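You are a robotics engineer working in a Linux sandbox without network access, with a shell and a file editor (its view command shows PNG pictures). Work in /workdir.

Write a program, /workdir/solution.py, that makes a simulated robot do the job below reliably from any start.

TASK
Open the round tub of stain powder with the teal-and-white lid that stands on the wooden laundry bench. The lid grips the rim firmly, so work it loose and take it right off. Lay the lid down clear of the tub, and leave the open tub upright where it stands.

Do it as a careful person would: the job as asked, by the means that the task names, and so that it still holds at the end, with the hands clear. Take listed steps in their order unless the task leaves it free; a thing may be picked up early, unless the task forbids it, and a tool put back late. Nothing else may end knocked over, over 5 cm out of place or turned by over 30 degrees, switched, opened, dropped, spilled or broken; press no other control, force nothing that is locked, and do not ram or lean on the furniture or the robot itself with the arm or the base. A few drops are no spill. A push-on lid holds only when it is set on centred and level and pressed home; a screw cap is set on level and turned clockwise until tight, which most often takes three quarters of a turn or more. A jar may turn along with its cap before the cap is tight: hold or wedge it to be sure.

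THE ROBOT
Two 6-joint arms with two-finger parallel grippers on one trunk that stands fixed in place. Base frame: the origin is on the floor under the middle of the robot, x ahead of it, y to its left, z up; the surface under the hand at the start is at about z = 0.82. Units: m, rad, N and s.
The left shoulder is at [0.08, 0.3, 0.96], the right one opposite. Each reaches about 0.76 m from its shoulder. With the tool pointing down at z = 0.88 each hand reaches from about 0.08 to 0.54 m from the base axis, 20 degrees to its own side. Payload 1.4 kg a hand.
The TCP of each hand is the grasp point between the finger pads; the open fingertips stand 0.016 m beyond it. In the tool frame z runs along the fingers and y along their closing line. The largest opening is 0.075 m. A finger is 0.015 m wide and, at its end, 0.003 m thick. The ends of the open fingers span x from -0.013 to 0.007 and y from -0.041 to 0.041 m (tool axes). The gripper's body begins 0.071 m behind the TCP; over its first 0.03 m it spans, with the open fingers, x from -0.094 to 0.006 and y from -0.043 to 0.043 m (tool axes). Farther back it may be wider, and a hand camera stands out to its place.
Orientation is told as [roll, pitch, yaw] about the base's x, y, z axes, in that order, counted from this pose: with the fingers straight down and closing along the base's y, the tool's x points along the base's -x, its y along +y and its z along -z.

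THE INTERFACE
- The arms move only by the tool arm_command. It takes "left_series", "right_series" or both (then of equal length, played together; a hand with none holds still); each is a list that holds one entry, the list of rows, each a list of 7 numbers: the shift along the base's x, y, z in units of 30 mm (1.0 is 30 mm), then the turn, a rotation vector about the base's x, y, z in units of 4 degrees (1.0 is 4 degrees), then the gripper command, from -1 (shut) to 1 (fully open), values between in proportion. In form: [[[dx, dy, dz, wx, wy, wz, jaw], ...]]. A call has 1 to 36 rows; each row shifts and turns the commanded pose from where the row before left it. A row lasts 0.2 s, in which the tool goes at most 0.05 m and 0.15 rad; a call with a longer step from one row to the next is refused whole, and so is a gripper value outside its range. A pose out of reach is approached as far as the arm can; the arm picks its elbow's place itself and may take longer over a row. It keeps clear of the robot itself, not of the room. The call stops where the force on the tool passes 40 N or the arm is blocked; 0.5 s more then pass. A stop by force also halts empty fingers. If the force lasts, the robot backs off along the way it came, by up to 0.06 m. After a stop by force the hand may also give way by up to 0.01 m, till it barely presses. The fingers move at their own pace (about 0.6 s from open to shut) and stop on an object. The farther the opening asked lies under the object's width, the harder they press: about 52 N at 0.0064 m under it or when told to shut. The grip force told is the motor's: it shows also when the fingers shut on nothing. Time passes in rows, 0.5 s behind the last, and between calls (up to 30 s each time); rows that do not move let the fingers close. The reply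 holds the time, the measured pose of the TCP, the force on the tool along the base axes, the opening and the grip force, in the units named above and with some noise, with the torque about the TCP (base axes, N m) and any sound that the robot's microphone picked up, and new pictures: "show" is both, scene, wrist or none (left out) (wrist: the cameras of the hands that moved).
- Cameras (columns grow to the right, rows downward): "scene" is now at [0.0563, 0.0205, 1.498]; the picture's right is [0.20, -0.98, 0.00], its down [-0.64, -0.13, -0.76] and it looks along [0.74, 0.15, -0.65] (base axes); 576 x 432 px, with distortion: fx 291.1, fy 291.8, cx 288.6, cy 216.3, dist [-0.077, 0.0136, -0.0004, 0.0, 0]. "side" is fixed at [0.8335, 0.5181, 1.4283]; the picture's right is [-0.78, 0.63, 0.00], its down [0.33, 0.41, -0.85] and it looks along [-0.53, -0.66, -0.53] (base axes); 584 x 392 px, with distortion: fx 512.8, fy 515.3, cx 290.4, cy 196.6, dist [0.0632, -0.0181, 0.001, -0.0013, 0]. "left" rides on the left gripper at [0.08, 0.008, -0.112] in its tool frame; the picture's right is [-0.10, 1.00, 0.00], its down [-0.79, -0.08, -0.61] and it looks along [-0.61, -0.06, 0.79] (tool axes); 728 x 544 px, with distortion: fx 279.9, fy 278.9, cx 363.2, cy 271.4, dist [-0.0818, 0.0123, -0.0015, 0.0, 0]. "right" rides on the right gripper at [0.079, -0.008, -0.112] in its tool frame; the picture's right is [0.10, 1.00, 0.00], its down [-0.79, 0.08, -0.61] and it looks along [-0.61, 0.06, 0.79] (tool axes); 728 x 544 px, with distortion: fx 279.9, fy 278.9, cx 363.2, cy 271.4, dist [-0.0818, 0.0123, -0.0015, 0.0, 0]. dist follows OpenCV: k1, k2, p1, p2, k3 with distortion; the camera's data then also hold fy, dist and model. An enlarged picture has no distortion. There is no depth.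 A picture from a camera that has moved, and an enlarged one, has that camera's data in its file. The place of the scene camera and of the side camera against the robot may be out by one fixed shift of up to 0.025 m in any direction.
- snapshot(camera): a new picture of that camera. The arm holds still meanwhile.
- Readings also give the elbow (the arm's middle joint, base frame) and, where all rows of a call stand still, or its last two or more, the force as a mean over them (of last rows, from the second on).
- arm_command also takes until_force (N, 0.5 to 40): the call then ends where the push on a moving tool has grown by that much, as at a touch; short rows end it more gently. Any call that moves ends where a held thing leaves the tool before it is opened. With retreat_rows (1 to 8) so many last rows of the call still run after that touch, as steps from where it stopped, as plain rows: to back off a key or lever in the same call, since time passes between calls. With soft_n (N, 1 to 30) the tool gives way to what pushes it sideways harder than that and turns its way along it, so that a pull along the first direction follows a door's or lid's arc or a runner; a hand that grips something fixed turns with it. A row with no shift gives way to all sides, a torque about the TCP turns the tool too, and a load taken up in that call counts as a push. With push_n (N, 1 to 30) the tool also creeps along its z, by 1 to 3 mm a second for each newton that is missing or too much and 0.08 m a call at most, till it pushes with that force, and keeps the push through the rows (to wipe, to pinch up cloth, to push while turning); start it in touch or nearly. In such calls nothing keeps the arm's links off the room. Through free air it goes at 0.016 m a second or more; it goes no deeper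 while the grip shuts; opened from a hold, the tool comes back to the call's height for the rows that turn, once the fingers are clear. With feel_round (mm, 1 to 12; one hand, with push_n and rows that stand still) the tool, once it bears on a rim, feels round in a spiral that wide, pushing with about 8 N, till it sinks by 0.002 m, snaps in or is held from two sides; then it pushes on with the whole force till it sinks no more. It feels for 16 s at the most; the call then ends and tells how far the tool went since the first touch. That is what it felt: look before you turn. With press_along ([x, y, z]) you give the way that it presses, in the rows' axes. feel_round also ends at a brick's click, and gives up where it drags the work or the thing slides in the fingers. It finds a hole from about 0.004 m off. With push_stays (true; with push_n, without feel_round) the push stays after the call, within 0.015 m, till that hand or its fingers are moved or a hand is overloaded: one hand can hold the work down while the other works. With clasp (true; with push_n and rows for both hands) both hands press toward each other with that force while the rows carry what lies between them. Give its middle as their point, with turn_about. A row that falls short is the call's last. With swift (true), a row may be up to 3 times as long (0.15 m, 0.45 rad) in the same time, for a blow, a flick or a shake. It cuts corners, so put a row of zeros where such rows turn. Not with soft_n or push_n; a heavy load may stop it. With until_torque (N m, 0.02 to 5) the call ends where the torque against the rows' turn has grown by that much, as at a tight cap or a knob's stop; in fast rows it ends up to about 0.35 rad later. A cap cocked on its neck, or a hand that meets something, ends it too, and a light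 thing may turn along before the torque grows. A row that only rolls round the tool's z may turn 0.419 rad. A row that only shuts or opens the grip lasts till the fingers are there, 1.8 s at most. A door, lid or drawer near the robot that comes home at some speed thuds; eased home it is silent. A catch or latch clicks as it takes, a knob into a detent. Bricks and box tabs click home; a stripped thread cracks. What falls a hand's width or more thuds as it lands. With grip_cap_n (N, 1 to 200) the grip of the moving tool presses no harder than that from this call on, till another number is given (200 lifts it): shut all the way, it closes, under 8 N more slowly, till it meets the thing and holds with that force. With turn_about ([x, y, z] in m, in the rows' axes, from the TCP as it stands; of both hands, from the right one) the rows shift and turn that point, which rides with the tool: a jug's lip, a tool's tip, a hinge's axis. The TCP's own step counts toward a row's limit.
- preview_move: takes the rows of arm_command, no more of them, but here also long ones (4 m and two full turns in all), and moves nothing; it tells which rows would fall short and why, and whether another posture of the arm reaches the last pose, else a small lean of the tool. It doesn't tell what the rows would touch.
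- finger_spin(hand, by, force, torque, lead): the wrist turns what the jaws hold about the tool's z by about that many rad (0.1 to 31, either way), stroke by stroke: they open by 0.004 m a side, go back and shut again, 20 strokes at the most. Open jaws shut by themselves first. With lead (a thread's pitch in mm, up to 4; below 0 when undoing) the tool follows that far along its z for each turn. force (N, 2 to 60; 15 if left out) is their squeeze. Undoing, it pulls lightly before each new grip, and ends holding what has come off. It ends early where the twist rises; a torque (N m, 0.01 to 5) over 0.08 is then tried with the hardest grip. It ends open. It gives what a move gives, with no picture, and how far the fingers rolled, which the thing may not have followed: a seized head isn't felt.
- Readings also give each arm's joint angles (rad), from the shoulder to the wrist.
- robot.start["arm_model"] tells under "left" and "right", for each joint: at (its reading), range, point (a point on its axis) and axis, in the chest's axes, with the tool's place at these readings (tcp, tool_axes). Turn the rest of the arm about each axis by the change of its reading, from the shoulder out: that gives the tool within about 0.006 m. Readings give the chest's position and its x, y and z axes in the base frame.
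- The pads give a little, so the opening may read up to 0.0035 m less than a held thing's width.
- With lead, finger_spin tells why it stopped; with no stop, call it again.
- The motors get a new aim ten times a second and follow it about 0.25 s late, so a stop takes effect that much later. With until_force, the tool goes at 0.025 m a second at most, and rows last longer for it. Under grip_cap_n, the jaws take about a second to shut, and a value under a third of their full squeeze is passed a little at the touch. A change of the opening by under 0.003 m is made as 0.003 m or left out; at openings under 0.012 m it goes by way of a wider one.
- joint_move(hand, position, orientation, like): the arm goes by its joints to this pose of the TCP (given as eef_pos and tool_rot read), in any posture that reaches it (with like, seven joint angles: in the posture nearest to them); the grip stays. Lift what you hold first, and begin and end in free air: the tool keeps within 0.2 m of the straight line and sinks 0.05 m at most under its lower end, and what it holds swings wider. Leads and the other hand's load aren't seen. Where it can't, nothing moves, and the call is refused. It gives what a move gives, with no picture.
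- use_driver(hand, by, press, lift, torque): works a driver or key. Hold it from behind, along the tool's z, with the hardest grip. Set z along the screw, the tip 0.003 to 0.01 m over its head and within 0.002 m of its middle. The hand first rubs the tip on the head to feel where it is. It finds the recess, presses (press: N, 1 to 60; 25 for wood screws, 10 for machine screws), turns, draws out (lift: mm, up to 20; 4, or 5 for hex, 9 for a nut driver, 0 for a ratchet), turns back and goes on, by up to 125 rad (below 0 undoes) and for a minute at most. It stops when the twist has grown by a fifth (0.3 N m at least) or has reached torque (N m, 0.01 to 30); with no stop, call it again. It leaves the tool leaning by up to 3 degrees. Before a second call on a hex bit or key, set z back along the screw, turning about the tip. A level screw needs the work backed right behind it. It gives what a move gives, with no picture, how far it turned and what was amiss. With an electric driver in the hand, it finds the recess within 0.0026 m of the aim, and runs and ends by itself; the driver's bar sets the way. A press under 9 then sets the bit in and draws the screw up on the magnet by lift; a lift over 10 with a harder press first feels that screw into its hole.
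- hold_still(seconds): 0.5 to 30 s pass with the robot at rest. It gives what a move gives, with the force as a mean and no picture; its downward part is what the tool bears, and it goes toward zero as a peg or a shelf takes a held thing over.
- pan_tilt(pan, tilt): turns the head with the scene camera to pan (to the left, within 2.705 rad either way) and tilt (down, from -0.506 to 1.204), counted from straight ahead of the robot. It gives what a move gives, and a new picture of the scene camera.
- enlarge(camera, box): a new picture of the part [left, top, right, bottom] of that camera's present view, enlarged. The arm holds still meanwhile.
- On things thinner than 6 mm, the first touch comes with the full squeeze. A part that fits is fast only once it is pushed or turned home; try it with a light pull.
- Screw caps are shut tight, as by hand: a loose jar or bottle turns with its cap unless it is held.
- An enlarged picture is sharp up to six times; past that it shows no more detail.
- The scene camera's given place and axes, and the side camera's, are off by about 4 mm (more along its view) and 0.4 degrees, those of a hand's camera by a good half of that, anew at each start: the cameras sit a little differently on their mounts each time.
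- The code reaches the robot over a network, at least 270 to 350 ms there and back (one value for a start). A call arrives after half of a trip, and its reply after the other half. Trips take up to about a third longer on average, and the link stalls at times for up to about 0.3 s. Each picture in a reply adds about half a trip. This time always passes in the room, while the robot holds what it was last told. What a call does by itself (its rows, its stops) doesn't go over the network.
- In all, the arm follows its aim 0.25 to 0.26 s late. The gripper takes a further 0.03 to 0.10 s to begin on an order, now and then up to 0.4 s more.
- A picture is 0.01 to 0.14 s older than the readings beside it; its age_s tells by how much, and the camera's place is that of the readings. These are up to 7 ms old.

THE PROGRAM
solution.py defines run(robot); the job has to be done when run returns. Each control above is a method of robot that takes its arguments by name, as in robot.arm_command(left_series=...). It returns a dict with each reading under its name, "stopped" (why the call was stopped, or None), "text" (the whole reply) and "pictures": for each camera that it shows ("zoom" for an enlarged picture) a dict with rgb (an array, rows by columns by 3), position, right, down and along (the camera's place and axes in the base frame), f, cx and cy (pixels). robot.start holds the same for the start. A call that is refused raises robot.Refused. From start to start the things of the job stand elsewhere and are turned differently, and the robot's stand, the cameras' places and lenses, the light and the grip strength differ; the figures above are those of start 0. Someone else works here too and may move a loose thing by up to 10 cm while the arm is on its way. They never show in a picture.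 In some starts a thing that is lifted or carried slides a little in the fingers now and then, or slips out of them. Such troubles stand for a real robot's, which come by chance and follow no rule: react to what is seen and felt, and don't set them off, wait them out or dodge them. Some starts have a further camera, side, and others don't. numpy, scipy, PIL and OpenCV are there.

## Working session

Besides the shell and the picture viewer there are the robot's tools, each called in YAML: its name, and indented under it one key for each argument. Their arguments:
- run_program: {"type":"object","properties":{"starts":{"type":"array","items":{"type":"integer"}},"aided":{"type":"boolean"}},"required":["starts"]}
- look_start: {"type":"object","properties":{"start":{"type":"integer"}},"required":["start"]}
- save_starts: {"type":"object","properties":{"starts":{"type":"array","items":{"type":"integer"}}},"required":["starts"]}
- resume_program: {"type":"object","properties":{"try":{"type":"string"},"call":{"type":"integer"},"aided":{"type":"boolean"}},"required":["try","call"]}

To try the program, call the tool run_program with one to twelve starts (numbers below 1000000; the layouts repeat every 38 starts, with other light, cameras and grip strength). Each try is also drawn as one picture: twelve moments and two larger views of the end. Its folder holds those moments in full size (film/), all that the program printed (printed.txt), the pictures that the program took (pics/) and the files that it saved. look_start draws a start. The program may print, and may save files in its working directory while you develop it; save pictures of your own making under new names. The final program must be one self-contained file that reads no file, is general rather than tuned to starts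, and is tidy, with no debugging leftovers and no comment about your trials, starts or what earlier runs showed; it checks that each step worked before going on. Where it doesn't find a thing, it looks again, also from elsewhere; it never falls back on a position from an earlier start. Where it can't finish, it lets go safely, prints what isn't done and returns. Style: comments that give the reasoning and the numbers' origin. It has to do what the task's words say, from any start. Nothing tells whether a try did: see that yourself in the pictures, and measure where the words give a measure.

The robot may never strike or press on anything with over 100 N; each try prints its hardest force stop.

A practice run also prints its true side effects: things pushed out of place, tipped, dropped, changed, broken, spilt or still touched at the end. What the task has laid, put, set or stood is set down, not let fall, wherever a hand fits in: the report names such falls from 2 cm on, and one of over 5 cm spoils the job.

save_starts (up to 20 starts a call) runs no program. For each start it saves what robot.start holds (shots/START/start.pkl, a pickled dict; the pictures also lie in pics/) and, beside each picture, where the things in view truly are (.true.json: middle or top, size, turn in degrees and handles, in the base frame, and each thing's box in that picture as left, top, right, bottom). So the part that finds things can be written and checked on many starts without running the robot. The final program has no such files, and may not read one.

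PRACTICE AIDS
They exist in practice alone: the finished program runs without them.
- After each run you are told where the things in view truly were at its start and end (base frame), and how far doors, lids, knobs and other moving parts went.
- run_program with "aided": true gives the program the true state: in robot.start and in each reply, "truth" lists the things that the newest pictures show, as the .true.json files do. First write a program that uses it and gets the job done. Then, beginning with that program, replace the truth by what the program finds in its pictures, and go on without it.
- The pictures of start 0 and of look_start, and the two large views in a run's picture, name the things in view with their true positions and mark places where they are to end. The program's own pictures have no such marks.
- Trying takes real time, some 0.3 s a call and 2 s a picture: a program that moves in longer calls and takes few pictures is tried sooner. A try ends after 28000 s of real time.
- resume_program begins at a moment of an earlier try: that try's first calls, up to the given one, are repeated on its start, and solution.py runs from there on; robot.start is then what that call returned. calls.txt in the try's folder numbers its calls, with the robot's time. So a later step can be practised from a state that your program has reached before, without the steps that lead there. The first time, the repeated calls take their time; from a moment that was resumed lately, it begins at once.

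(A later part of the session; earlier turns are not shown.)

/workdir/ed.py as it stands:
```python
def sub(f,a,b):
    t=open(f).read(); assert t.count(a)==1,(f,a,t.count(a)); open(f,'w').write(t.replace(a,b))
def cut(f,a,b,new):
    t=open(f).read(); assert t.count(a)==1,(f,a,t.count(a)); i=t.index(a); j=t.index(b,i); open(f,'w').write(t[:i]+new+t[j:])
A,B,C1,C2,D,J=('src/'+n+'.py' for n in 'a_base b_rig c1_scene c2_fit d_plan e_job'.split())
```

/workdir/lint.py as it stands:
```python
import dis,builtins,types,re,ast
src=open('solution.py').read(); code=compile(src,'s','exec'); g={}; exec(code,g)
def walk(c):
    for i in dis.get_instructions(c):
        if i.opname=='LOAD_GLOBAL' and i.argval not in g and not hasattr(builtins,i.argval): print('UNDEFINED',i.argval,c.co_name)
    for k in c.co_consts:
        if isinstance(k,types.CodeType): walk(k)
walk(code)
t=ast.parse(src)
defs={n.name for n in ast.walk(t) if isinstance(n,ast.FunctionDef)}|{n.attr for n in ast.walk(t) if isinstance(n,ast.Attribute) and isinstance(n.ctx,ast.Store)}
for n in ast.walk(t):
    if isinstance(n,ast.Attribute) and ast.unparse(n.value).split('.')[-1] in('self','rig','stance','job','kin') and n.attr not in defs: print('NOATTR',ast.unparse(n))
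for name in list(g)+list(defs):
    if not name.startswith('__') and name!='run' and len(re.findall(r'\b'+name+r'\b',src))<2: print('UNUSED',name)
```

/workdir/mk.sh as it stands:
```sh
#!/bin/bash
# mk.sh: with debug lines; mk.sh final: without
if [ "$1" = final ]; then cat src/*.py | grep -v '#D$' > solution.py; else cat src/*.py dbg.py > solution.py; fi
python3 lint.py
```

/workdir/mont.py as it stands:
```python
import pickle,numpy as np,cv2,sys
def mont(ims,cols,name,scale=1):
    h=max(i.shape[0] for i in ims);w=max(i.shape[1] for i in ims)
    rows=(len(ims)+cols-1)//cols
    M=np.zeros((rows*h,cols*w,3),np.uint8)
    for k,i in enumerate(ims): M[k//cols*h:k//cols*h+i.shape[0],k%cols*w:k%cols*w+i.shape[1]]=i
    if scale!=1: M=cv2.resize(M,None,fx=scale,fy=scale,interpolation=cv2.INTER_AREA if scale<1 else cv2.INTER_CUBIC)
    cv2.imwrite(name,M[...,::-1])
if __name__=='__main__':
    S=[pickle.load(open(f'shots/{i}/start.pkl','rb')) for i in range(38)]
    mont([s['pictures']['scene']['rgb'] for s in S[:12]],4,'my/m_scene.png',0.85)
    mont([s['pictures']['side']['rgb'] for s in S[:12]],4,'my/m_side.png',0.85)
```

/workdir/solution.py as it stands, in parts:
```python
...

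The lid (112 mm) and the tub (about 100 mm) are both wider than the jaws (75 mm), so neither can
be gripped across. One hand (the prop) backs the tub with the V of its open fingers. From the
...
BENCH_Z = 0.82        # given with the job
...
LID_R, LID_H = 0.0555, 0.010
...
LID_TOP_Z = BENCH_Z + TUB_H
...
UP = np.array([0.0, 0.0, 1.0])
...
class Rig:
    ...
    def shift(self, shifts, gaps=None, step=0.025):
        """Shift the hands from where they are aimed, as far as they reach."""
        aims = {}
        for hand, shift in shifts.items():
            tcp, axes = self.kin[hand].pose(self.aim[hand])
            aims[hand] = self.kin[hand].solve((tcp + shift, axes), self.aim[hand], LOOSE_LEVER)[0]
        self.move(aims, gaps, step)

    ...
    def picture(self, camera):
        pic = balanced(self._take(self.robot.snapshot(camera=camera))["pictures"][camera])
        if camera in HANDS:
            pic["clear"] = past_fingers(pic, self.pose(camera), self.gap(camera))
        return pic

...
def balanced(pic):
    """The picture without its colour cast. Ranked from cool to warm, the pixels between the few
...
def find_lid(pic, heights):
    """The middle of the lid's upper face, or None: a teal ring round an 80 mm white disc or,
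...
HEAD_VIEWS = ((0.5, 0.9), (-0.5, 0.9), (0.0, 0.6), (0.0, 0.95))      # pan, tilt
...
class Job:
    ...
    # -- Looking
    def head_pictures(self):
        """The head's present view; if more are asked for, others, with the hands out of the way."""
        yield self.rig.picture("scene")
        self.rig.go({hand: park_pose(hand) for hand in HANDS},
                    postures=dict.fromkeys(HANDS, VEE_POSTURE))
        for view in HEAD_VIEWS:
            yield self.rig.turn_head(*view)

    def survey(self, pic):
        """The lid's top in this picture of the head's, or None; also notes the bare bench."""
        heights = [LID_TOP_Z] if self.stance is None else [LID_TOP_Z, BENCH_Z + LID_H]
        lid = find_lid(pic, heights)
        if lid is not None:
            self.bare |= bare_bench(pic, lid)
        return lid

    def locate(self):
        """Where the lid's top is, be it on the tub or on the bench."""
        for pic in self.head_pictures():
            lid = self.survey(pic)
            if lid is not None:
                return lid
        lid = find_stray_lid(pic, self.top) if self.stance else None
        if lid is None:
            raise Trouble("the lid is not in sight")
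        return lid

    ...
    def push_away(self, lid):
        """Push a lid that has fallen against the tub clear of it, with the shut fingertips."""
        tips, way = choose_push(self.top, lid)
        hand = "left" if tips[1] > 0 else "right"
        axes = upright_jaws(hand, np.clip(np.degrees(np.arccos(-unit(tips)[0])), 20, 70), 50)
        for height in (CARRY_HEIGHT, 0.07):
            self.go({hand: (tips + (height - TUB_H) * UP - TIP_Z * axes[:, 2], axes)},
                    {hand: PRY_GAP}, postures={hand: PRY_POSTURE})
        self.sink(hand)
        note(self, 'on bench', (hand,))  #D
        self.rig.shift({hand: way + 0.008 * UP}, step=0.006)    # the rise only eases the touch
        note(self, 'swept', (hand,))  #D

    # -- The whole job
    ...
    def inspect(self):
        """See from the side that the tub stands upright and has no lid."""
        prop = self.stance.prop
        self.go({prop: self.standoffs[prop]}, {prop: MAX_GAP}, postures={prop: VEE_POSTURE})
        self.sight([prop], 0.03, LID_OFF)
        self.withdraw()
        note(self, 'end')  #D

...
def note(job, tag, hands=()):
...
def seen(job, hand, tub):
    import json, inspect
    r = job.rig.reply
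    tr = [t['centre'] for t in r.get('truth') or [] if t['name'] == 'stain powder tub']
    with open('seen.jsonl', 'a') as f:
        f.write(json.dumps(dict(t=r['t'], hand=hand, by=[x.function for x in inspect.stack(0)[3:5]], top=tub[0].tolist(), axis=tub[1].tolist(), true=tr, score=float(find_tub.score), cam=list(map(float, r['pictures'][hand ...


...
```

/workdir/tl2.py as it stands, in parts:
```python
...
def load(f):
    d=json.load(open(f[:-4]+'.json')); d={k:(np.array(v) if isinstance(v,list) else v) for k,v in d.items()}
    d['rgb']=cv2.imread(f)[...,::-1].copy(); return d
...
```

```bash
cd /workdir && cat > e9.py <<'E'
from ed import *
sub(J,'''        note(self, 'swept', (hand,))  #D
''','''        self.rig.shift({hand: 0.05 * UP})
        note(self, 'swept', (hand,))  #D
''')
sub(J,'''    def head_pictures(self):''','''    def overviews(self):''')
sub(J,'self.head_pictures()','self.overviews()')
sub(J,'''        for view in HEAD_VIEWS:''','''        if "side" in self.rig.robot.start["pictures"]:
            yield self.rig.picture("side")
        for view in HEAD_VIEWS:''')
sub(J,"The lid's top in this picture of the head's, or None;","The lid's top in this picture, or None;")
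cut(A,'The lid (112 mm)','"""\nfrom','''The lid (111 mm) and the tub (103 mm) are both wider than the jaws (75 mm), so neither can be
gripped across. One hand (the prop) backs the tub with the V of its open fingers. From the other
side, the second hand (the prier) presses its lower fingertip on the tub's wall and opens its
jaws: the upper finger pushes the lid's lip up while friction at the lower one holds the tub
down. The two forces cancel within the hand, so nothing tips the tub and nothing flies when the
lid pops. The prier then slides a finger under the loose lid, pinches its edge, lifts it off and
lays it on bare bench. After a step that did not work, the hands withdraw, and the job goes on
from wherever the lid is then seen.

The arms' readings are off by up to 2 cm and several degrees, so each hand is aligned by its own
camera. Units are m, rad and N; names that end in deg are in degrees.
''')
E
python3 e9.py; ./mk.sh; python3 - <<'E'
from tl2 import *
n=0;E=[]
for f in sorted(glob.glob('shots/*/pics/000_side.png')):
    a=find_lid(balanced(load(f)),[LID_TOP_Z,BENCH_Z+LID_H]); b=find_lid(balanced(load(f.replace('side','scene'))),[LID_TOP_Z]); n+=1
    if a is not None: E.append(np.linalg.norm(a-b))
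print(n,len(E),np.percentile(E,[50,90,100]).round(3))
E
./mk.sh final; grep -n -E 'say\(|note\(|#D|log\(self' solution.py; wc -l solution.py; awk 'length>100' solution.py
```

```text
98 96 [0.012 0.023 0.182]
1023 solution.py
    """Pointing at the tub from 9 cm, where the hand's camera sees all of it; as level as is easy."""
```

```bash
cd /workdir && ./mk.sh; python3 - <<'E'
from tl2 import *
S=[]
for f in sorted(glob.glob('shots/*/pics/000_side.png')):
    p=load(f); a=find_lid(balanced(p),[LID_TOP_Z,BENCH_Z+LID_H]); S.append((find_lid.finds[0][0]-find_lid.finds[1][0],round(find_lid.finds[0][0],2),round(find_lid.finds[1][0],2),f,p['position'].round(2)))
for s in sorted(S,key=lambda s:s[0])[:6]: print(*s[1:])
E
```

```text
0.95 0.97 shots/246/pics/000_side.png [ 0.29 -1.02  2.16]
0.95 0.96 shots/13/pics/000_side.png [0.1  1.06 2.06]
0.98 0.98 shots/212/pics/000_side.png [-0.02  0.7   2.3 ]
0.96 0.94 shots/22/pics/000_side.png [0.18 0.57 1.97]
0.96 0.94 shots/23/pics/000_side.png [0.11 0.54 1.96]
0.96 0.93 shots/248/pics/000_side.png [0.19 0.63 1.92]
```

```bash
cd /workdir && python3 - <<'E'
from ed import *
sub(J,'''        if "side" in self.rig.robot.start["pictures"]:
            yield self.rig.picture("side")
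''','')
sub(J,'def overviews(','def head_pictures(')
sub(J,'self.overviews()','self.head_pictures()')
sub(J,'See from the side that the tub stands upright and has no lid.','See from the side that the open tub stands upright in its place.')
sub(D,"Pointing at the tub from 9 cm, where the hand's camera sees all of it; as level as is easy.","Pointing at the tub from 9 cm, where the camera sees all of it; as level as is easy.")
E
./mk.sh final; awk 'length>100' solution.py; sed -n '/^# ---- The job/,$p' solution.py
```

```text
# ---- The job -----------------------------------------------------------------------------------
STEPS = 10            # three do the job if nothing goes wrong
CLEAR = LID_R + WALL_R_TOP + 0.025         # from the tub's axis to a lid that lies clear of it
HIGH = 0.12           # over the standoff, a hand and its camera pass above the tub
LINE_UP = 0.013       # a hand's camera may put the tub up to 10 mm too far away
HEAD_VIEWS = ((0.5, 0.9), (-0.5, 0.9), (0.0, 0.6), (0.0, 0.95))      # pan, tilt

# The prier's lower tip: how far under the tub's top and from its axis, and how far nose-up.
Tip = namedtuple("Tip", "depth radius lean")


class Job:
    def __init__(self, robot):
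        self.rig = Rig(robot)
        self.bare = np.zeros(PLAN.shape[:2], bool)      # bench seen bare in any picture
        self.top = None       # the seated lid's top by the head camera
        self.tubs = {}        # the tub by each hand's camera, so in that arm's own readings
        self.standoffs, self.stance, self.place, self.touch = {}, None, None, {}

    # -- Looking
    def head_pictures(self):
        """The head's present view; if more are asked for, others, with the hands out of the way."""
        yield self.rig.picture("scene")
        self.rig.go({hand: park_pose(hand) for hand in HANDS},
                    postures=dict.fromkeys(HANDS, VEE_POSTURE))
        for view in HEAD_VIEWS:
            yield self.rig.turn_head(*view)

    def survey(self, pic):
        """The lid's top in this picture, or None; also notes the bare bench."""
        heights = [LID_TOP_Z] if self.stance is None else [LID_TOP_Z, BENCH_Z + LID_H]
        lid = find_lid(pic, heights)
        if lid is not None:
            self.bare |= bare_bench(pic, lid)
        return lid

    def locate(self):
        """Where the lid's top is, be it on the tub or on the bench."""
        for pic in self.head_pictures():
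            lid = self.survey(pic)
            if lid is not None:
                return lid
        lid = find_stray_lid(pic, self.top) if self.stance else None
        if lid is None:
            raise Trouble("the lid is not in sight")
        return lid

    def measure(self, hand, reach=0.02, lid=LID_ON):
        """The tub by this hand's camera, or None."""
        for wider in (0, 0.01, 0.02):
            tub = find_tub(self.rig.picture(hand), *self.tubs[hand], reach + wider, lid)
            if tub is not None:
                return tub
        return None

    def sight(self, hands=HANDS, reach=0.02, lid=LID_ON):
        for hand in hands:
            tub = self.measure(hand, reach, lid)
            if tub is None:
                raise Trouble(f"the {hand} camera does not see the tub standing where it was")
            self.tubs[hand] = tub

    def gauge(self, lid=LID_ON):
        """The prier's lower tip against the tub, by that hand's camera."""
        hand = self.stance.prier
        self.sight([hand], lid=lid)
        (top, axis), (tcp, axes) = self.tubs[hand], self.rig.pose(hand)
        tip = tcp + axes @ lower_tip(hand, self.rig.gap(hand)) - top
        return Tip(-tip @ axis, np.linalg.norm(np.cross(tip, axis)), np.arcsin(axes[:, 2] @ axis))

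    def holds_lid(self):
        """The lid's 10 mm edge reads up to 3.5 mm less between the pads."""
        return (self.stance is not None and self.rig.opening[self.stance.prier] == 0
                and self.rig.gap(self.stance.prier) > 0.004)

    # -- Closing in
    def on_tub(self, poses):
        return {hand: placed(pose, self.tubs[hand]) for hand, pose in poses.items()}

    def go(self, poses, gaps=None, **options):
        self.rig.go(self.on_tub(poses), gaps, **options)

    def withdraw(self):
        """Ease off, back away on the level, and rise until the tips are 5 cm above the tub."""
        rig = self.rig
        if self.tubs:
            rig.relax(*HANDS)
            rig.shift({hand: 0.04 * unit((rig.pose(hand)[0] - self.tubs[hand][0]) * LEVEL)
                       for hand in HANDS}, step=0.008)
        rig.shift({hand: max(0.0, LID_TOP_Z + 0.05 - rig.pose(hand)[0][2]) * UP for hand in HANDS})

    def approach(self, top):
        """From above to 5 cm beside the tub, looking on the way, as it may have been moved."""
        rig = self.rig
        for _ in range(4):
            self.standoffs = {hand: standoff_pose(rig.kin[hand], hand, top) for hand in HANDS}
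            rig.go({hand: placed(pose, (top + HIGH * UP, UP))
                    for hand, pose in self.standoffs.items()},
                   dict.fromkeys(HANDS, MAX_GAP), postures=dict.fromkeys(HANDS, VEE_POSTURE))
            aimed_at, top = top, self.locate()
            if np.linalg.norm(top - aimed_at) < 0.015:
                break
        self.top, self.tubs = top, dict.fromkeys(HANDS, (top, UP))
        self.go(self.standoffs)
        self.sight(reach=0.045)
        stance = self.stance = Stance(rig.kin, self.tubs)
        self.go(stance.pry_poses(0.05), {stance.prier: PRY_GAP}, postures=stance.postures)
        self.sight(reach=0.025)

    def seat(self, poses, watchers):
        """Line both hands up, by the cameras of the `watchers`, and bring them into touch with
        the tub; `poses` gives their poses so far short of it."""
        self.go(poses(LINE_UP), step=0.008)
        for back in (LINE_UP, 0.0):
            self.sight(watchers)
            self.rig.trim(self.on_tub(poses(back)))
        self.touch = dict(self.rig.aim)

    def press(self, squeeze, gap=PRY_GAP, opened=0.0, tilt=0.0, rest=1):
        """Squeeze the tub between the hands by winding up the joints' springs. The prier's jaws
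        are `opened` from `gap` about their lower tip; `tilt` leans the tub toward the prop."""
        rig, stance, aims = self.rig, self.stance, {}
        for hand, q in self.touch.items():
            tcp, axes = rig.kin[hand].pose(q)
            shift = tilt * (TUB_H - PRY_DEPTH) * stance.push
            if hand == stance.prier:
                # A tilted tub hangs on this finger with about half of its 5 N.
                at = lower_tip(hand, gap + opened)
                force = squeeze * stance.push + min(2.3, 60 * tilt) * UP
                shift += tilt * (WALL_R_TOP + WALL_R_FOOT) * UP + axes @ (lower_tip(hand, gap) - at)
            else:
                # Bearing down a little keeps the tub's foot from sliding.
                at, force = PROP_POINT, -squeeze * (stance.push + 0.15 * UP)
            q = rig.solve(hand, (tcp + shift, axes), q)
            aims[hand] = q + rig.kin[hand].wind_up(q, force, at)
        rig.move(aims, {stance.prier: gap + opened}, 0.012, rest)

    # -- The lid
    def pry(self, squeeze):
        """Work the lid loose, and tell whether it is. Friction at the lower tip bears half of
        the squeeze; where that is too little, the tip slides down the wall."""
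        rig, stance = self.rig, self.stance
        self.seat(stance.pry_poses, HANDS)
        self.press(squeeze / 3)
        self.press(squeeze)
        tilt = 0.0
        for _ in range(4):
            tip = self.gauge()
            lack = np.radians(LEAN_DEG) - tip.lean
            if lack < 0.025:
                break
            tilt = min(tilt + lack, 0.22)
            self.press(squeeze, tilt=tilt, rest=2)
        # The upper finger meets the lip at an opening of about depth - 15 mm. Small steps lift
        # the popped lid too little to unseat its skirt; the jaws may skip steps under 3 mm.
        rig.heard = ""
        for opened in np.arange(0.004, np.clip(tip.depth, 0.02, 0.035), 0.004):
            self.press(squeeze, opened=opened, tilt=tilt, rest=3)
            if "pop" in rig.heard:
                break
        # Without a pop, a lower tip that kept its place shows that the lid was loose already.
        loose = "pop" in rig.heard or self.gauge(LID_AJAR).depth < tip.depth + 0.003
        # The jaws shut before the hand moves, or the upper finger would drag the lid askew.
        self.press(squeeze, tilt=tilt, rest=3)
        for share in (1, 1 / 3, 0):
            self.press(share * squeeze)
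        self.go(stance.pry_poses(0.03, PRY_DEPTH + 0.008), step=0.008)
        self.sight(reach=0.025)
        return loose

    def pick_place(self):
        """Choose the lid's place by where the tub stands now, if the hands do not hide that."""
        top, hand = find_lid(self.rig.picture("scene"), [LID_TOP_Z]), self.stance.prier
        if top is not None:
            self.top = top
        self.place = choose_place(self.rig.kin[hand], hand, self.tubs[hand], self.top, self.bare)
        if self.place is None:
            raise Trouble("there is no bare place for the lid")

    def slide_in(self):
        """From under the lip, raise the lower tip over the rim and slide it in under the lid."""
        rig, hand, push = self.rig, self.stance.prier, self.stance.push
        wall = self.gauge(LID_AJAR)
        if wall.depth < LID_H + 0.001:
            raise Trouble("the finger is not under the lid's lip")
        # The jaws do the raising, being far more exact than the arm. The hand gives way by as
        # much as its dip and the wall's taper bring the tip nearer.
        gap = max(MAX_GAP - 2 * (wall.depth + OVER_RIM), 0.016)
        give = wall.depth * np.sin(np.radians(PINCH_DIP_DEG + TAPER_DEG))
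        rig.inch(hand, -give * push, {hand: gap}, 0.002)
        slid = 0.0
        for _ in range(5):
            tip = self.gauge(LID_AJAR)
            if tip.depth > 0.7 * LID_H:
                raise Trouble("the tub rises along with the lid")
            inside = np.clip(wall.radius - tip.radius, 0, slid)
            if inside > 0.6 * PINCH_REACH or slid > 1.5 * PINCH_REACH:
                return
            way = PINCH_REACH - inside if tip.depth < -0.003 else 0.0     # else it meets the rim
            rig.inch(hand, way * push + (tip.depth + OVER_RIM) * UP)
            slid += way
        raise Trouble("the finger does not get in over the rim")

    def pinch(self):
        """Take the loose lid by its edge.

        The lip overhangs by under 4 mm, too little for a safe grip. So the lower finger raises
        the edge over the rim and slides in under it, while the prop keeps the lid from giving
        way. The prop also centres a lid that sits askew."""
        rig, stance, hand = self.rig, self.stance, self.stance.prier
        self.go(stance.pinch_poses(0.03), {hand: MAX_GAP}, step=0.008)
        self.sight([hand], 0.025)
        self.seat(stance.pinch_poses, [hand])       # the raised prop cannot see the tub's foot
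        # A bare touch: under a press, friction would lift the tub along with the rising finger.
        self.press(5, MAX_GAP)
        rig.relax(*HANDS)
        under_lip = rig.aim[hand]
        try:
            self.slide_in()
        except Trouble:
            rig.move({hand: under_lip}, step=0.004)     # lets down what the finger has raised
            rig.move({}, {hand: MAX_GAP}, rest=3)
            raise
        rig.relax(*HANDS)
        self.go({stance.prop: stance.pinch_poses(0.03)[stance.prop]}, step=0.008)
        rig.move({}, {hand: 0.0}, rest=4)

    def lift(self):
        """Lift the lid, and see that the tub stays behind."""
        rig, hand = self.rig, self.stance.prier
        if not self.holds_lid():
            raise Trouble("the jaws missed the lid")
        pinched = rig.aim[hand]
        rig.shift({hand: 0.035 * UP}, step=0.008)
        tub = self.measure(hand, lid=LID_OFF)
        # A lid that is still on the tub has its edge level with the tub's top.
        if tub is None or (rig.pose(hand)[0] - tub[0]) @ tub[1] < 0.02:
            rig.move({hand: pinched}, step=0.008)
            rig.relax(hand)
            rig.move({}, {hand: 0.03}, rest=3)
            raise Trouble("the lid did not come off the tub")

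    def sink(self, hand, free=None):
        """Lower the hand until it trails by 10 mm more than in `free` air: a touch of 3 N.
        Returns that lag in free air, which is steady after 2 cm of way."""
        rig = self.rig
        if free is None:
            rig.shift({hand: -0.02 * UP}, step=0.004)
            free = rig.lag(hand)
        for _ in np.arange(rig.pose(hand)[0][2], BENCH_Z - 0.06, -0.008):
            rig.shift({hand: -0.008 * UP}, step=0.004)
            if rig.lag(hand) - free > 0.01:
                return free
        raise Trouble("the hand does not feel the bench")

    def set_down(self):
        """Set the lid's far edge on the bench, let the near one down on the open lower finger
        and draw that out from under it."""
        rig, hand = self.rig, self.stance.prier
        free = self.sink(hand)
        rig.relax(hand)
        rig.move({}, {hand: 0.042}, rest=3)             # room for the lid to swing level
        self.sink(hand, free)
        ahead = unit(rig.pose(hand)[1][:, 2] * LEVEL)
        rig.shift({hand: -0.065 * ahead + 0.02 * UP}, step=0.006)

    def lay(self):
        """Carry the lid to its place and set it down."""
        rig, hand = self.rig, self.stance.prier
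        slant = 2 * LID_R * np.sin(np.radians(self.place.dip_deg))
        rig.shift({hand: 0.03 * UP})
        for height in (CARRY_HEIGHT, slant + 0.05):
            rig.go({hand: lay_pose(hand, self.tubs[hand], self.place, height)},
                   step=0.02, postures={hand: PRY_POSTURE})
        self.set_down()

    def push_away(self, lid):
        """Push a lid that has fallen against the tub clear of it, with the shut fingertips."""
        tips, way = choose_push(self.top, lid)
        hand = "left" if tips[1] > 0 else "right"
        axes = upright_jaws(hand, np.clip(np.degrees(np.arccos(-unit(tips)[0])), 20, 70), 50)
        for height in (CARRY_HEIGHT, 0.07):
            self.go({hand: (tips + (height - TUB_H) * UP - TIP_Z * axes[:, 2], axes)},
                    {hand: PRY_GAP}, postures={hand: PRY_POSTURE})
        self.sink(hand)
        self.rig.shift({hand: way + 0.008 * UP}, step=0.006)    # the rise only eases the touch
        self.rig.shift({hand: 0.05 * UP})

    # -- The whole job
    def take_off(self, lid):
        self.approach(lid)
        if not any(self.pry(squeeze) for squeeze in SQUEEZES):
            raise Trouble("the lid does not come loose")
        self.pick_place()
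        self.pinch()
        self.lift()

    def inspect(self):
        """See from the side that the open tub stands upright in its place."""
        prop = self.stance.prop
        self.go({prop: self.standoffs[prop]}, {prop: MAX_GAP}, postures={prop: VEE_POSTURE})
        self.sight([prop], 0.03, LID_OFF)
        self.withdraw()

    def step(self):
        """Do what the things' state calls for next. True once the job is done."""
        if self.holds_lid():
            self.lay()
            return False
        if self.top is None:
            self.survey(self.rig.picture("scene"))      # raised, the hands hide other parts
        self.withdraw()
        lid = self.locate()
        if lid[2] == LID_TOP_Z:
            self.take_off(lid)
        elif np.linalg.norm((lid - self.top)[:2]) < CLEAR:
            self.push_away(lid)
        else:
            self.inspect()
            return True
        return False

    def let_go(self):
        """Set a lid that is still held on whatever is below it, and take the hands away."""
        if self.holds_lid():
            self.set_down()
        self.withdraw()


def run(robot):
    job = Job(robot)
    for _ in range(STEPS):
        try:
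            if job.step():
                print("Done: the open tub stands upright and its lid lies clear of it.")
                return
        except (Trouble, robot.Refused) as trouble:
            print(f"A step did not work: {trouble}.")
    try:
        job.let_go()
    except (Trouble, robot.Refused) as trouble:
        print(f"The hands could not be taken clear: {trouble}.")
    print("Not done: the lid has not been laid down clear of the open, upright tub.")
```

```bash
cd /workdir && cat mk.sh && wc -l solution.py && sed -n 1,380p solution.py
```

```text
#!/bin/bash
# mk.sh: with debug lines; mk.sh final: without
if [ "$1" = final ]; then cat src/*.py | grep -v '#D$' > solution.py; else cat src/*.py dbg.py > solution.py; fi
python3 lint.py
1021 solution.py
"""Open the snap-lid tub of stain powder and lay the lid on the bench.

The lid (111 mm) and the tub (103 mm) are both wider than the jaws (75 mm), so neither can be
gripped across. One hand (the prop) backs the tub with the V of its open fingers. From the other
side, the second hand (the prier) presses its lower fingertip on the tub's wall and opens its
jaws: the upper finger pushes the lid's lip up while friction at the lower one holds the tub
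down. The two forces cancel within the hand, so nothing tips the tub and nothing flies when the
lid pops. The prier then slides a finger under the loose lid, pinches its edge, lifts it off and
lays it on bare bench. After a step that did not work, the hands withdraw, and the job goes on
from wherever the lid is then seen.

The arms' readings are off by up to 2 cm and several degrees, so each hand is aligned by its own
camera. Units are m, rad and N; names that end in deg are in degrees.
"""
from collections import namedtuple

import cv2
import numpy as np
from scipy.spatial.transform import Rotation

# ---- The things, measured in pictures ----------------------------------------------------------
BENCH_Z = 0.82        # given with the job
BENCH_NEAR_X = 0.43   # surely on the bench: 3 cm beyond the hands, which start above it
LID_R, LID_H = 0.0555, 0.010
LIP_R = 0.0533        # where the lid's dark underside ends, seen from below
TUB_H = 0.129         # bench to the top of the seated lid
WALL_R_TOP, WALL_R_FOOT = 0.0517, 0.0464   # the wall's radius under the lip and at the bench
TAPER_DEG = 2.6       # of that wall
LABEL_TOP, LABEL_FOOT = 0.0158, 0.126      # the label's edges, down from the lid's top
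LID_TOP_Z = BENCH_Z + TUB_H

# ---- The robot ---------------------------------------------------------------------------------
HANDS = ("left", "right")
SIDE = {"left": 1, "right": -1}
MAX_GAP = 0.075
TIP_Z = 0.016         # fingertips beyond the TCP
JOINTS = [0, 1, 3, 4, 5, 6]                # the third of the seven readings is no real joint
# The joints act as springs (N m / rad): read force against the command's offset.
JOINT_STIFFNESS = np.array([80.0, 80.0, 80.0, 10.0, 10.0, 10.0])
# The shoulder and the elbow bear the arm's weight: they stick, then jump by up to 15 mm.
SMOOTH_JOINTS = np.array([1.0, 0.0, 0.0, 1.0, 1.0, 1.0])
LOOSE_LEVER = 0.03    # weighs a turn against a shift where the place matters more
TOOL_DOWN = np.diag([-1.0, 1.0, -1.0])     # tool axes at roll = pitch = yaw = 0
UP = np.array([0.0, 0.0, 1.0])
LEVEL = 1 - UP        # as a factor, it takes a vector's level part


class Trouble(Exception):
    """A step did not work."""


class Stopped(Trouble):
    """The robot ended a move early."""


# ---- Geometry ----------------------------------------------------------------------------------
def unit(v):
    return np.asarray(v, float) / np.linalg.norm(v, axis=-1, keepdims=True)


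def turn(rotvec):
    return cv2.Rodrigues(np.asarray(rotvec, float))[0]


def turn_between(start, end):
    return Rotation.from_matrix(end @ start.T).as_rotvec()


def heading(azimuth_deg, dip_deg=0.0):
    """Unit vector at this azimuth (from x toward y), dipping below the level."""
    azimuth, dip = np.radians([azimuth_deg, dip_deg])
    return np.array([np.cos(azimuth) * np.cos(dip), np.sin(azimuth) * np.cos(dip), -np.sin(dip)])


def axes_from(z, y):
    """Axes (as columns) with this z, and y as near to the given one as can be."""
    z = unit(z)
    y = unit(y - z * (y @ z))
    return np.column_stack([np.cross(y, z), y, z])


def wall_radius(depth):
    """The tub's radius so far under the lid's top."""
    return WALL_R_TOP + (WALL_R_FOOT - WALL_R_TOP) * (depth - LID_H) / (TUB_H - LID_H)


class Kinematics:
    """One arm's chain, from the model that the robot gives. A pose is (position, axes)."""

    def __init__(self, start, hand):
        model, chest = start["arm_model"][hand], np.array(start["chest position"])
        self.zero = np.array(model["at"])[JOINTS]
        self.low, self.high = np.array(model["range"])[JOINTS].T
        self.points = np.array(model["point"])[JOINTS] + chest
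        self.axes = unit(np.array(model["axis"])[JOINTS])
        self.tcp = np.array(model["tcp"]) + chest
        self.tool = Rotation.from_matrix(np.array(model["tool_axes"]).T).as_matrix()

    def chain(self, q):
        """The tool's pose and the Jacobian at these joint angles."""
        rot, shift, points, axes = np.eye(3), np.zeros(3), [], []
        for point, axis, angle in zip(self.points, self.axes, q - self.zero):
            points.append(rot @ point + shift)
            axes.append(rot @ axis)
            step = turn(axis * angle)
            shift, rot = shift + rot @ (point - step @ point), rot @ step
        tcp, axes = rot @ self.tcp + shift, np.array(axes)
        return (tcp, rot @ self.tool), np.vstack([np.cross(axes, tcp - points).T, axes.T])

    def pose(self, q):
        return self.chain(q)[0]

    def solve(self, pose, q, lever=0.2, movable=1.0):
        """Joint angles near q for this pose, and how far they fall short; a turn counts as the
        way that it makes at the end of `lever`."""
        weight = np.repeat([1, lever], 3)
        for _ in range(40):
            (tcp, axes), jac = self.chain(q)
            miss = np.r_[pose[0] - tcp, turn_between(axes, pose[1])] * weight
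            if np.linalg.norm(miss) < 2e-5:
                break
            jac = jac * weight[:, None] * movable
            step = jac.T @ np.linalg.solve(jac @ jac.T + 1e-4 * np.eye(6), miss)
            q = np.clip(q + step / max(1.0, np.abs(step).max() / 0.4), self.low, self.high)
        return q, np.linalg.norm(miss)

    def wind_up(self, q, force, at):
        """Joint offsets by which the springs press with this force at this point (tool axes)."""
        (_, axes), jac = self.chain(q)
        return jac.T @ np.r_[force, np.cross(axes @ at, force)] / JOINT_STIFFNESS


# ---- Moving ------------------------------------------------------------------------------------
class Rig:
    """Both arms. Rows are steps of the commanded pose, so that pose is tracked here."""

    def __init__(self, robot):
        self.robot, self.reply, self.heard = robot, robot.start, ""
        self.kin = {hand: Kinematics(robot.start, hand) for hand in HANDS}
        self.aim = {hand: self.joints(hand) for hand in HANDS}
        self.opening = {hand: MAX_GAP for hand in HANDS}

    def joints(self, hand):
        """The joint angles, refined by the tool's pose, which is read more finely."""
        rough = np.array(self.reply[hand + "_joint angles"])[JOINTS]
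        return self.kin[hand].solve(self.pose(hand), rough)[0]

    def pose(self, hand):
        axes = Rotation.from_euler("xyz", self.reply[hand + "_tool_rot"]).as_matrix() @ TOOL_DOWN
        return np.array(self.reply[hand + "_eef_pos"]), axes

    def gap(self, hand):
        return self.reply[hand + "_finger_gap"]

    def solve(self, hand, pose, near=None):
        """Joint angles for this pose. At a joint's end the attitude gives way, not the place."""
        q = self.kin[hand].solve(pose, self.aim[hand] if near is None else near)[0]
        q, miss = self.kin[hand].solve(pose, q, LOOSE_LEVER)
        if miss > 0.008:
            raise Trouble(f"the {hand} arm cannot reach {np.round(pose[0], 3)}")
        return q

    def move(self, aims, gaps=None, step=0.025, rest=1):
        """Go to these joint angles, at most `step` m a row, both arms together."""
        self.opening.update(gaps or {})
        goals = {hand: self.aim[hand] for hand in gaps or {}}
        goals.update({hand: np.clip(q, self.kin[hand].low, self.kin[hand].high)
                      for hand, q in aims.items()})
        count = max(self._row_count(hand, goal, step) for hand, goal in goals.items())
        ways = {hand: self._way(hand, goal, count) + [goal] * rest for hand, goal in goals.items()}
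        for first in range(0, count + rest, 36):                # a call takes 36 rows
            parts = {hand: way[first:first + 37] for hand, way in ways.items()}
            series = {hand + "_series": [self._rows(hand, part)] for hand, part in parts.items()}
            self._take(self.robot.arm_command(**series))
            if self.reply["stopped"]:
                self.aim.update({hand: self.joints(hand) for hand in goals})
                raise Stopped(self.reply["stopped"])
            self.aim.update({hand: part[-1] for hand, part in parts.items()})

    def _way(self, hand, goal, count):
        """Joint angles, row by row. The TCP keeps to a straight line; the attitude follows the
        joints' own straight way, which stays within their ranges."""
        kin, way = self.kin[hand], np.linspace(self.aim[hand], goal, count + 1)
        line = np.linspace(kin.pose(way[0])[0], kin.pose(goal)[0], count + 1)
        return [kin.solve((tcp, kin.pose(q)[1]), q, LOOSE_LEVER)[0] for q, tcp in zip(way, line)]

    def _row_count(self, hand, goal, step):
        """Rows needed so that none shifts more than `step` or turns more than 0.11 rad."""
        poses = [self.kin[hand].pose(q) for q in self._way(hand, goal, 8)]
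        need = max(max(np.linalg.norm(b[0] - a[0]) / step,
                       np.linalg.norm(turn_between(a[1], b[1])) / 0.11)
                   for a, b in zip(poses, poses[1:]))
        return max(1, int(np.ceil(8 * need - 0.05)))

    def _rows(self, hand, way):
        poses = [self.kin[hand].pose(q) for q in way]
        jaw = float(np.clip(2 * self.opening[hand] / MAX_GAP - 1, -1, 1))
        return [((b[0] - a[0]) / 0.03).tolist()
                + (np.degrees(turn_between(a[1], b[1])) / 4).tolist() + [jaw]
                for a, b in zip(poses, poses[1:])]

    def go(self, poses, gaps=None, step=0.025, postures=None):
        """Move to these poses, in the `postures` if given."""
        near = postures or self.aim
        goals = {hand: self.solve(hand, pose, near[hand]) for hand, pose in poses.items()}
        self.move(goals, gaps, step)

    def trim(self, poses, gaps=None, step=0.004):
        """A short, exact move by the smooth joints alone, at the cost of a few degrees."""
        self.move({hand: self.kin[hand].solve(pose, self.joints(hand), LOOSE_LEVER,
                                              SMOOTH_JOINTS)[0]
                   for hand, pose in poses.items()}, gaps, step)

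    def inch(self, hand, shift, gaps=None, step=0.004):
        """Trim this hand by so much from where it is."""
        tcp, axes = self.pose(hand)
        self.trim({hand: (tcp + shift, axes)}, gaps, step)

    def shift(self, shifts, gaps=None, step=0.025):
        """Shift the hands from where they are aimed, as far as they reach."""
        aims = {}
        for hand, shift in shifts.items():
            tcp, axes = self.kin[hand].pose(self.aim[hand])
            aims[hand] = self.kin[hand].solve((tcp + shift, axes), self.aim[hand], LOOSE_LEVER)[0]
        self.move(aims, gaps, step)

    def relax(self, *hands):
        """Aim these hands at where they are, so that they press on nothing."""
        self.move({hand: self.joints(hand) for hand in hands}, step=0.012)

    def lag(self, hand):
        """How far the hand reads above its aim."""
        return self.pose(hand)[0][2] - self.kin[hand].pose(self.aim[hand])[0][2]

    def picture(self, camera):
        pic = balanced(self._take(self.robot.snapshot(camera=camera))["pictures"][camera])
        if camera in HANDS:
            pic["clear"] = past_fingers(pic, self.pose(camera), self.gap(camera))
        return pic

    def turn_head(self, pan, tilt):
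        return balanced(self._take(self.robot.pan_tilt(pan=pan, tilt=tilt))["pictures"]["scene"])

    def _take(self, reply):
        self.reply = {**self.reply, **reply}
        self.heard += " ".join(line for line in reply["text"].splitlines() if "heard" in line)
        return reply


# ---- Seeing ------------------------------------------------------------------------------------
CELL = 0.002          # the grid of the plan, which covers all that the arms reach
PLAN = np.stack(np.meshgrid(np.arange(0.15, 0.95, CELL), np.arange(-0.6, 0.6, CELL),
                            indexing="ij"), -1)
RANDOM = np.random.default_rng(0)
RED, RED_OVER_GREEN, ANY_COLOUR = np.array([[1, 0, 0], [1, -1, 0], [0, 0, 0]])
LID_ON, LID_AJAR, LID_OFF = 1.0, 0.0, -1.0     # how much teal at the lid's seat speaks for a pose


def project(pic, points):
    """Pixels of these points; those behind the camera or far outside its view go off picture."""
    rel = np.asarray(points, float) - pic["position"]
    depth = np.maximum(rel @ pic["along"], 1e-6)
    x, y = rel @ pic["right"] / depth, rel @ pic["down"] / depth
    r2 = np.minimum(x * x + y * y, 4.0)
    k1, k2, p1, p2, k3 = pic["dist"]
    gain = 1 + k1 * r2 + k2 * r2 ** 2 + k3 * r2 ** 3
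    u = x * gain + 2 * p1 * x * y + p2 * (r2 + 2 * x * x)
    v = y * gain + 2 * p2 * x * y + p1 * (r2 + 2 * y * y)
    pixels = np.stack([pic["cx"] + pic["f"] * u, pic["cy"] + pic["fy"] * v], -1)
    return np.where(r2[..., None] < 4.0, pixels, -1000.0)


def sample(image, pixels, outside=0.0):
    """The image's values at these pixels, interpolated."""
    flat = pixels.reshape(-1, 2).astype(np.float32)
    padded = np.pad(flat, ((0, -len(flat) % 1024), (0, 0))).reshape(-1, 1024, 2)
    values = cv2.remap(np.asarray(image, np.float32), padded, None, cv2.INTER_LINEAR,
                       borderMode=cv2.BORDER_CONSTANT, borderValue=outside)
    depth = image.shape[2:]
    return values.reshape((-1,) + depth)[:len(flat)].reshape(pixels.shape[:-1] + depth)


def balanced(pic):
    """The picture without its colour cast. Ranked from cool to warm, the pixels between the few
    blue things and the wood are the greys of the room and of the robot itself."""
    small = cv2.resize(pic["rgb"], None, fx=0.25, fy=0.25, interpolation=cv2.INTER_AREA)
    colours = small.reshape(-1, 3) + 1.0
    ranked = colours[np.argsort(colours[:, 0] / colours[:, 2])]
    grey = ranked[int(0.2 * len(ranked)):int(0.45 * len(ranked))].mean(0)
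    return {**pic, "rgb": (pic["rgb"] * grey[1] / grey).astype(np.float32)}


def tealness(rgb):
    """1 on the lid and the label, whose green and blue are alike and well above their red (by
    0.13 of the sum or more, less under glare); 0 on grey, blue and wood."""
    red, green, blue = np.moveaxis(rgb, -1, 0)
    excess = (np.minimum(green, blue) - red - 0.7 * np.abs(green - blue)) / (rgb.sum(-1) + 25)
    return np.clip((excess - 0.02) / 0.07, 0, 1)


def past_fingers(pic, pose, gap):
    """A mask for a hand's picture: 0 on its own two wedge-shaped fingers, 1 elsewhere."""
    wedge = np.array([(x, gap / 2 + y, z)
                      for z, far, thick in ((TIP_Z + 0.002, -0.005, 0.004), (-0.03, -0.03, 0.025))
                      for x in (far, 0.007) for y in (-0.001, thick)])
    mask = np.ones(pic["rgb"].shape[:2], np.float32)
    for side in (-1, 1):
        corners = project(pic, pose[0] + wedge * [1, side, 1] @ pose[1].T).astype(np.int32)
        cv2.fillConvexPoly(mask, cv2.convexHull(corners), 0)
    return mask


def plan_view(pic, z):
    """The picture laid onto the level plane at this height."""
    return sample(pic["rgb"], project(pic, np.dstack([PLAN, np.full(PLAN.shape[:2], z)])))


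def ring_mean(image, inner, outer):
    """At each cell of a plan view, the mean over a ring about it."""
    steps = np.arange(-int(outer / CELL), int(outer / CELL) + 1) * CELL
    radius = np.hypot(*np.meshgrid(steps, steps))
    kernel = ((radius >= inner) & (radius <= outer)).astype(np.float32)
    return cv2.filter2D(image.astype(np.float32), -1, kernel / kernel.sum())


def find_lid(pic, heights):
    """The middle of the lid's upper face, or None: a teal ring round an 80 mm white disc or,
    upside down, a teal disc. Its size tells at which of the heights it is: it scores over 0.9
    at the right one, and under 0.7 at one that is off by the tub's height."""
    finds = []
    for z in heights:
        view = plan_view(pic, z)
        teal = tealness(view)
        pale = (1 - teal) * (view.min(-1) > np.maximum(0.6 * view.max(-1), 40))
        underside = ring_mean(teal, 0, 0.038) * (1 - ring_mean(teal, 0.061, 0.068))
        score = ring_mean(teal, 0.043, 0.053) * np.maximum(ring_mean(pale, 0, 0.038), underside)
        finds.append((score.max(), *PLAN.reshape(-1, 2)[score.argmax()], z))
    score, *middle = max(finds)
    return np.array(middle) if score > 0.72 else None


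def find_stray_lid(pic, top):
    """Roughly where a lid is that leans on the tub or lies half behind it, or None: a patch of
    teal by the tub that is not the tub's own label. Edge-on, the lid shows 5 square cm."""
    hull = top + circle(LID_R + 0.005, np.array([[0], [TUB_H]]), np.linspace(0, 2 * np.pi, 24))
    teal = tealness(pic["rgb"])
    cv2.fillConvexPoly(teal, cv2.convexHull(project(pic, np.vstack(hull)).astype(np.int32)), 0)
    cells = np.dstack([PLAN, np.full(PLAN.shape[:2], BENCH_Z + 0.03)])
    patch = (sample(teal, project(pic, cells)) > 0.5) & (np.linalg.norm(cells - top, axis=-1) < 0.2)
    return np.median(cells[patch], 0) if patch.sum() * CELL ** 2 > 3e-4 else None


def bare_bench(pic, top):
    """Which cells of the plan show bare wood: the tint found round the tub, in light or shade."""
    shades = np.log(cv2.blur(plan_view(pic, BENCH_Z), (3, 3)) + 5)
    tint = shades[..., ::2] - shades[..., 1:2]
    apart = np.linalg.norm(PLAN - top[:2], axis=-1)
    wood = np.median(tint[(apart > 0.08) & (apart < 0.12)], axis=0)
    return np.linalg.norm(tint - wood, axis=-1) < 0.45 * np.linalg.norm(wood)


def around(pic, top, axis):
    """Axes with z along this axis and x toward the camera, and the camera's place in them."""
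    toward = pic["position"] - top
    axes = axes_from(axis, np.cross(axis, toward))
    return axes, toward @ axes


def circle(radius, depth, angles):
    """Points at these angles on a circle about z, so far under the origin."""
    angles, radius, depth = np.broadcast_arrays(angles, radius, depth)
    return np.stack([radius * np.cos(angles), radius * np.sin(angles), -depth], -1)


def tilt_doubt(lid):
    """How far the tub's axis may be from the one expected. The tilt toward the camera shows
    best in the seated lid's width; while the lid is ajar, the last one found is kept."""
    return 0.002 if lid == LID_AJAR else 0.06
```

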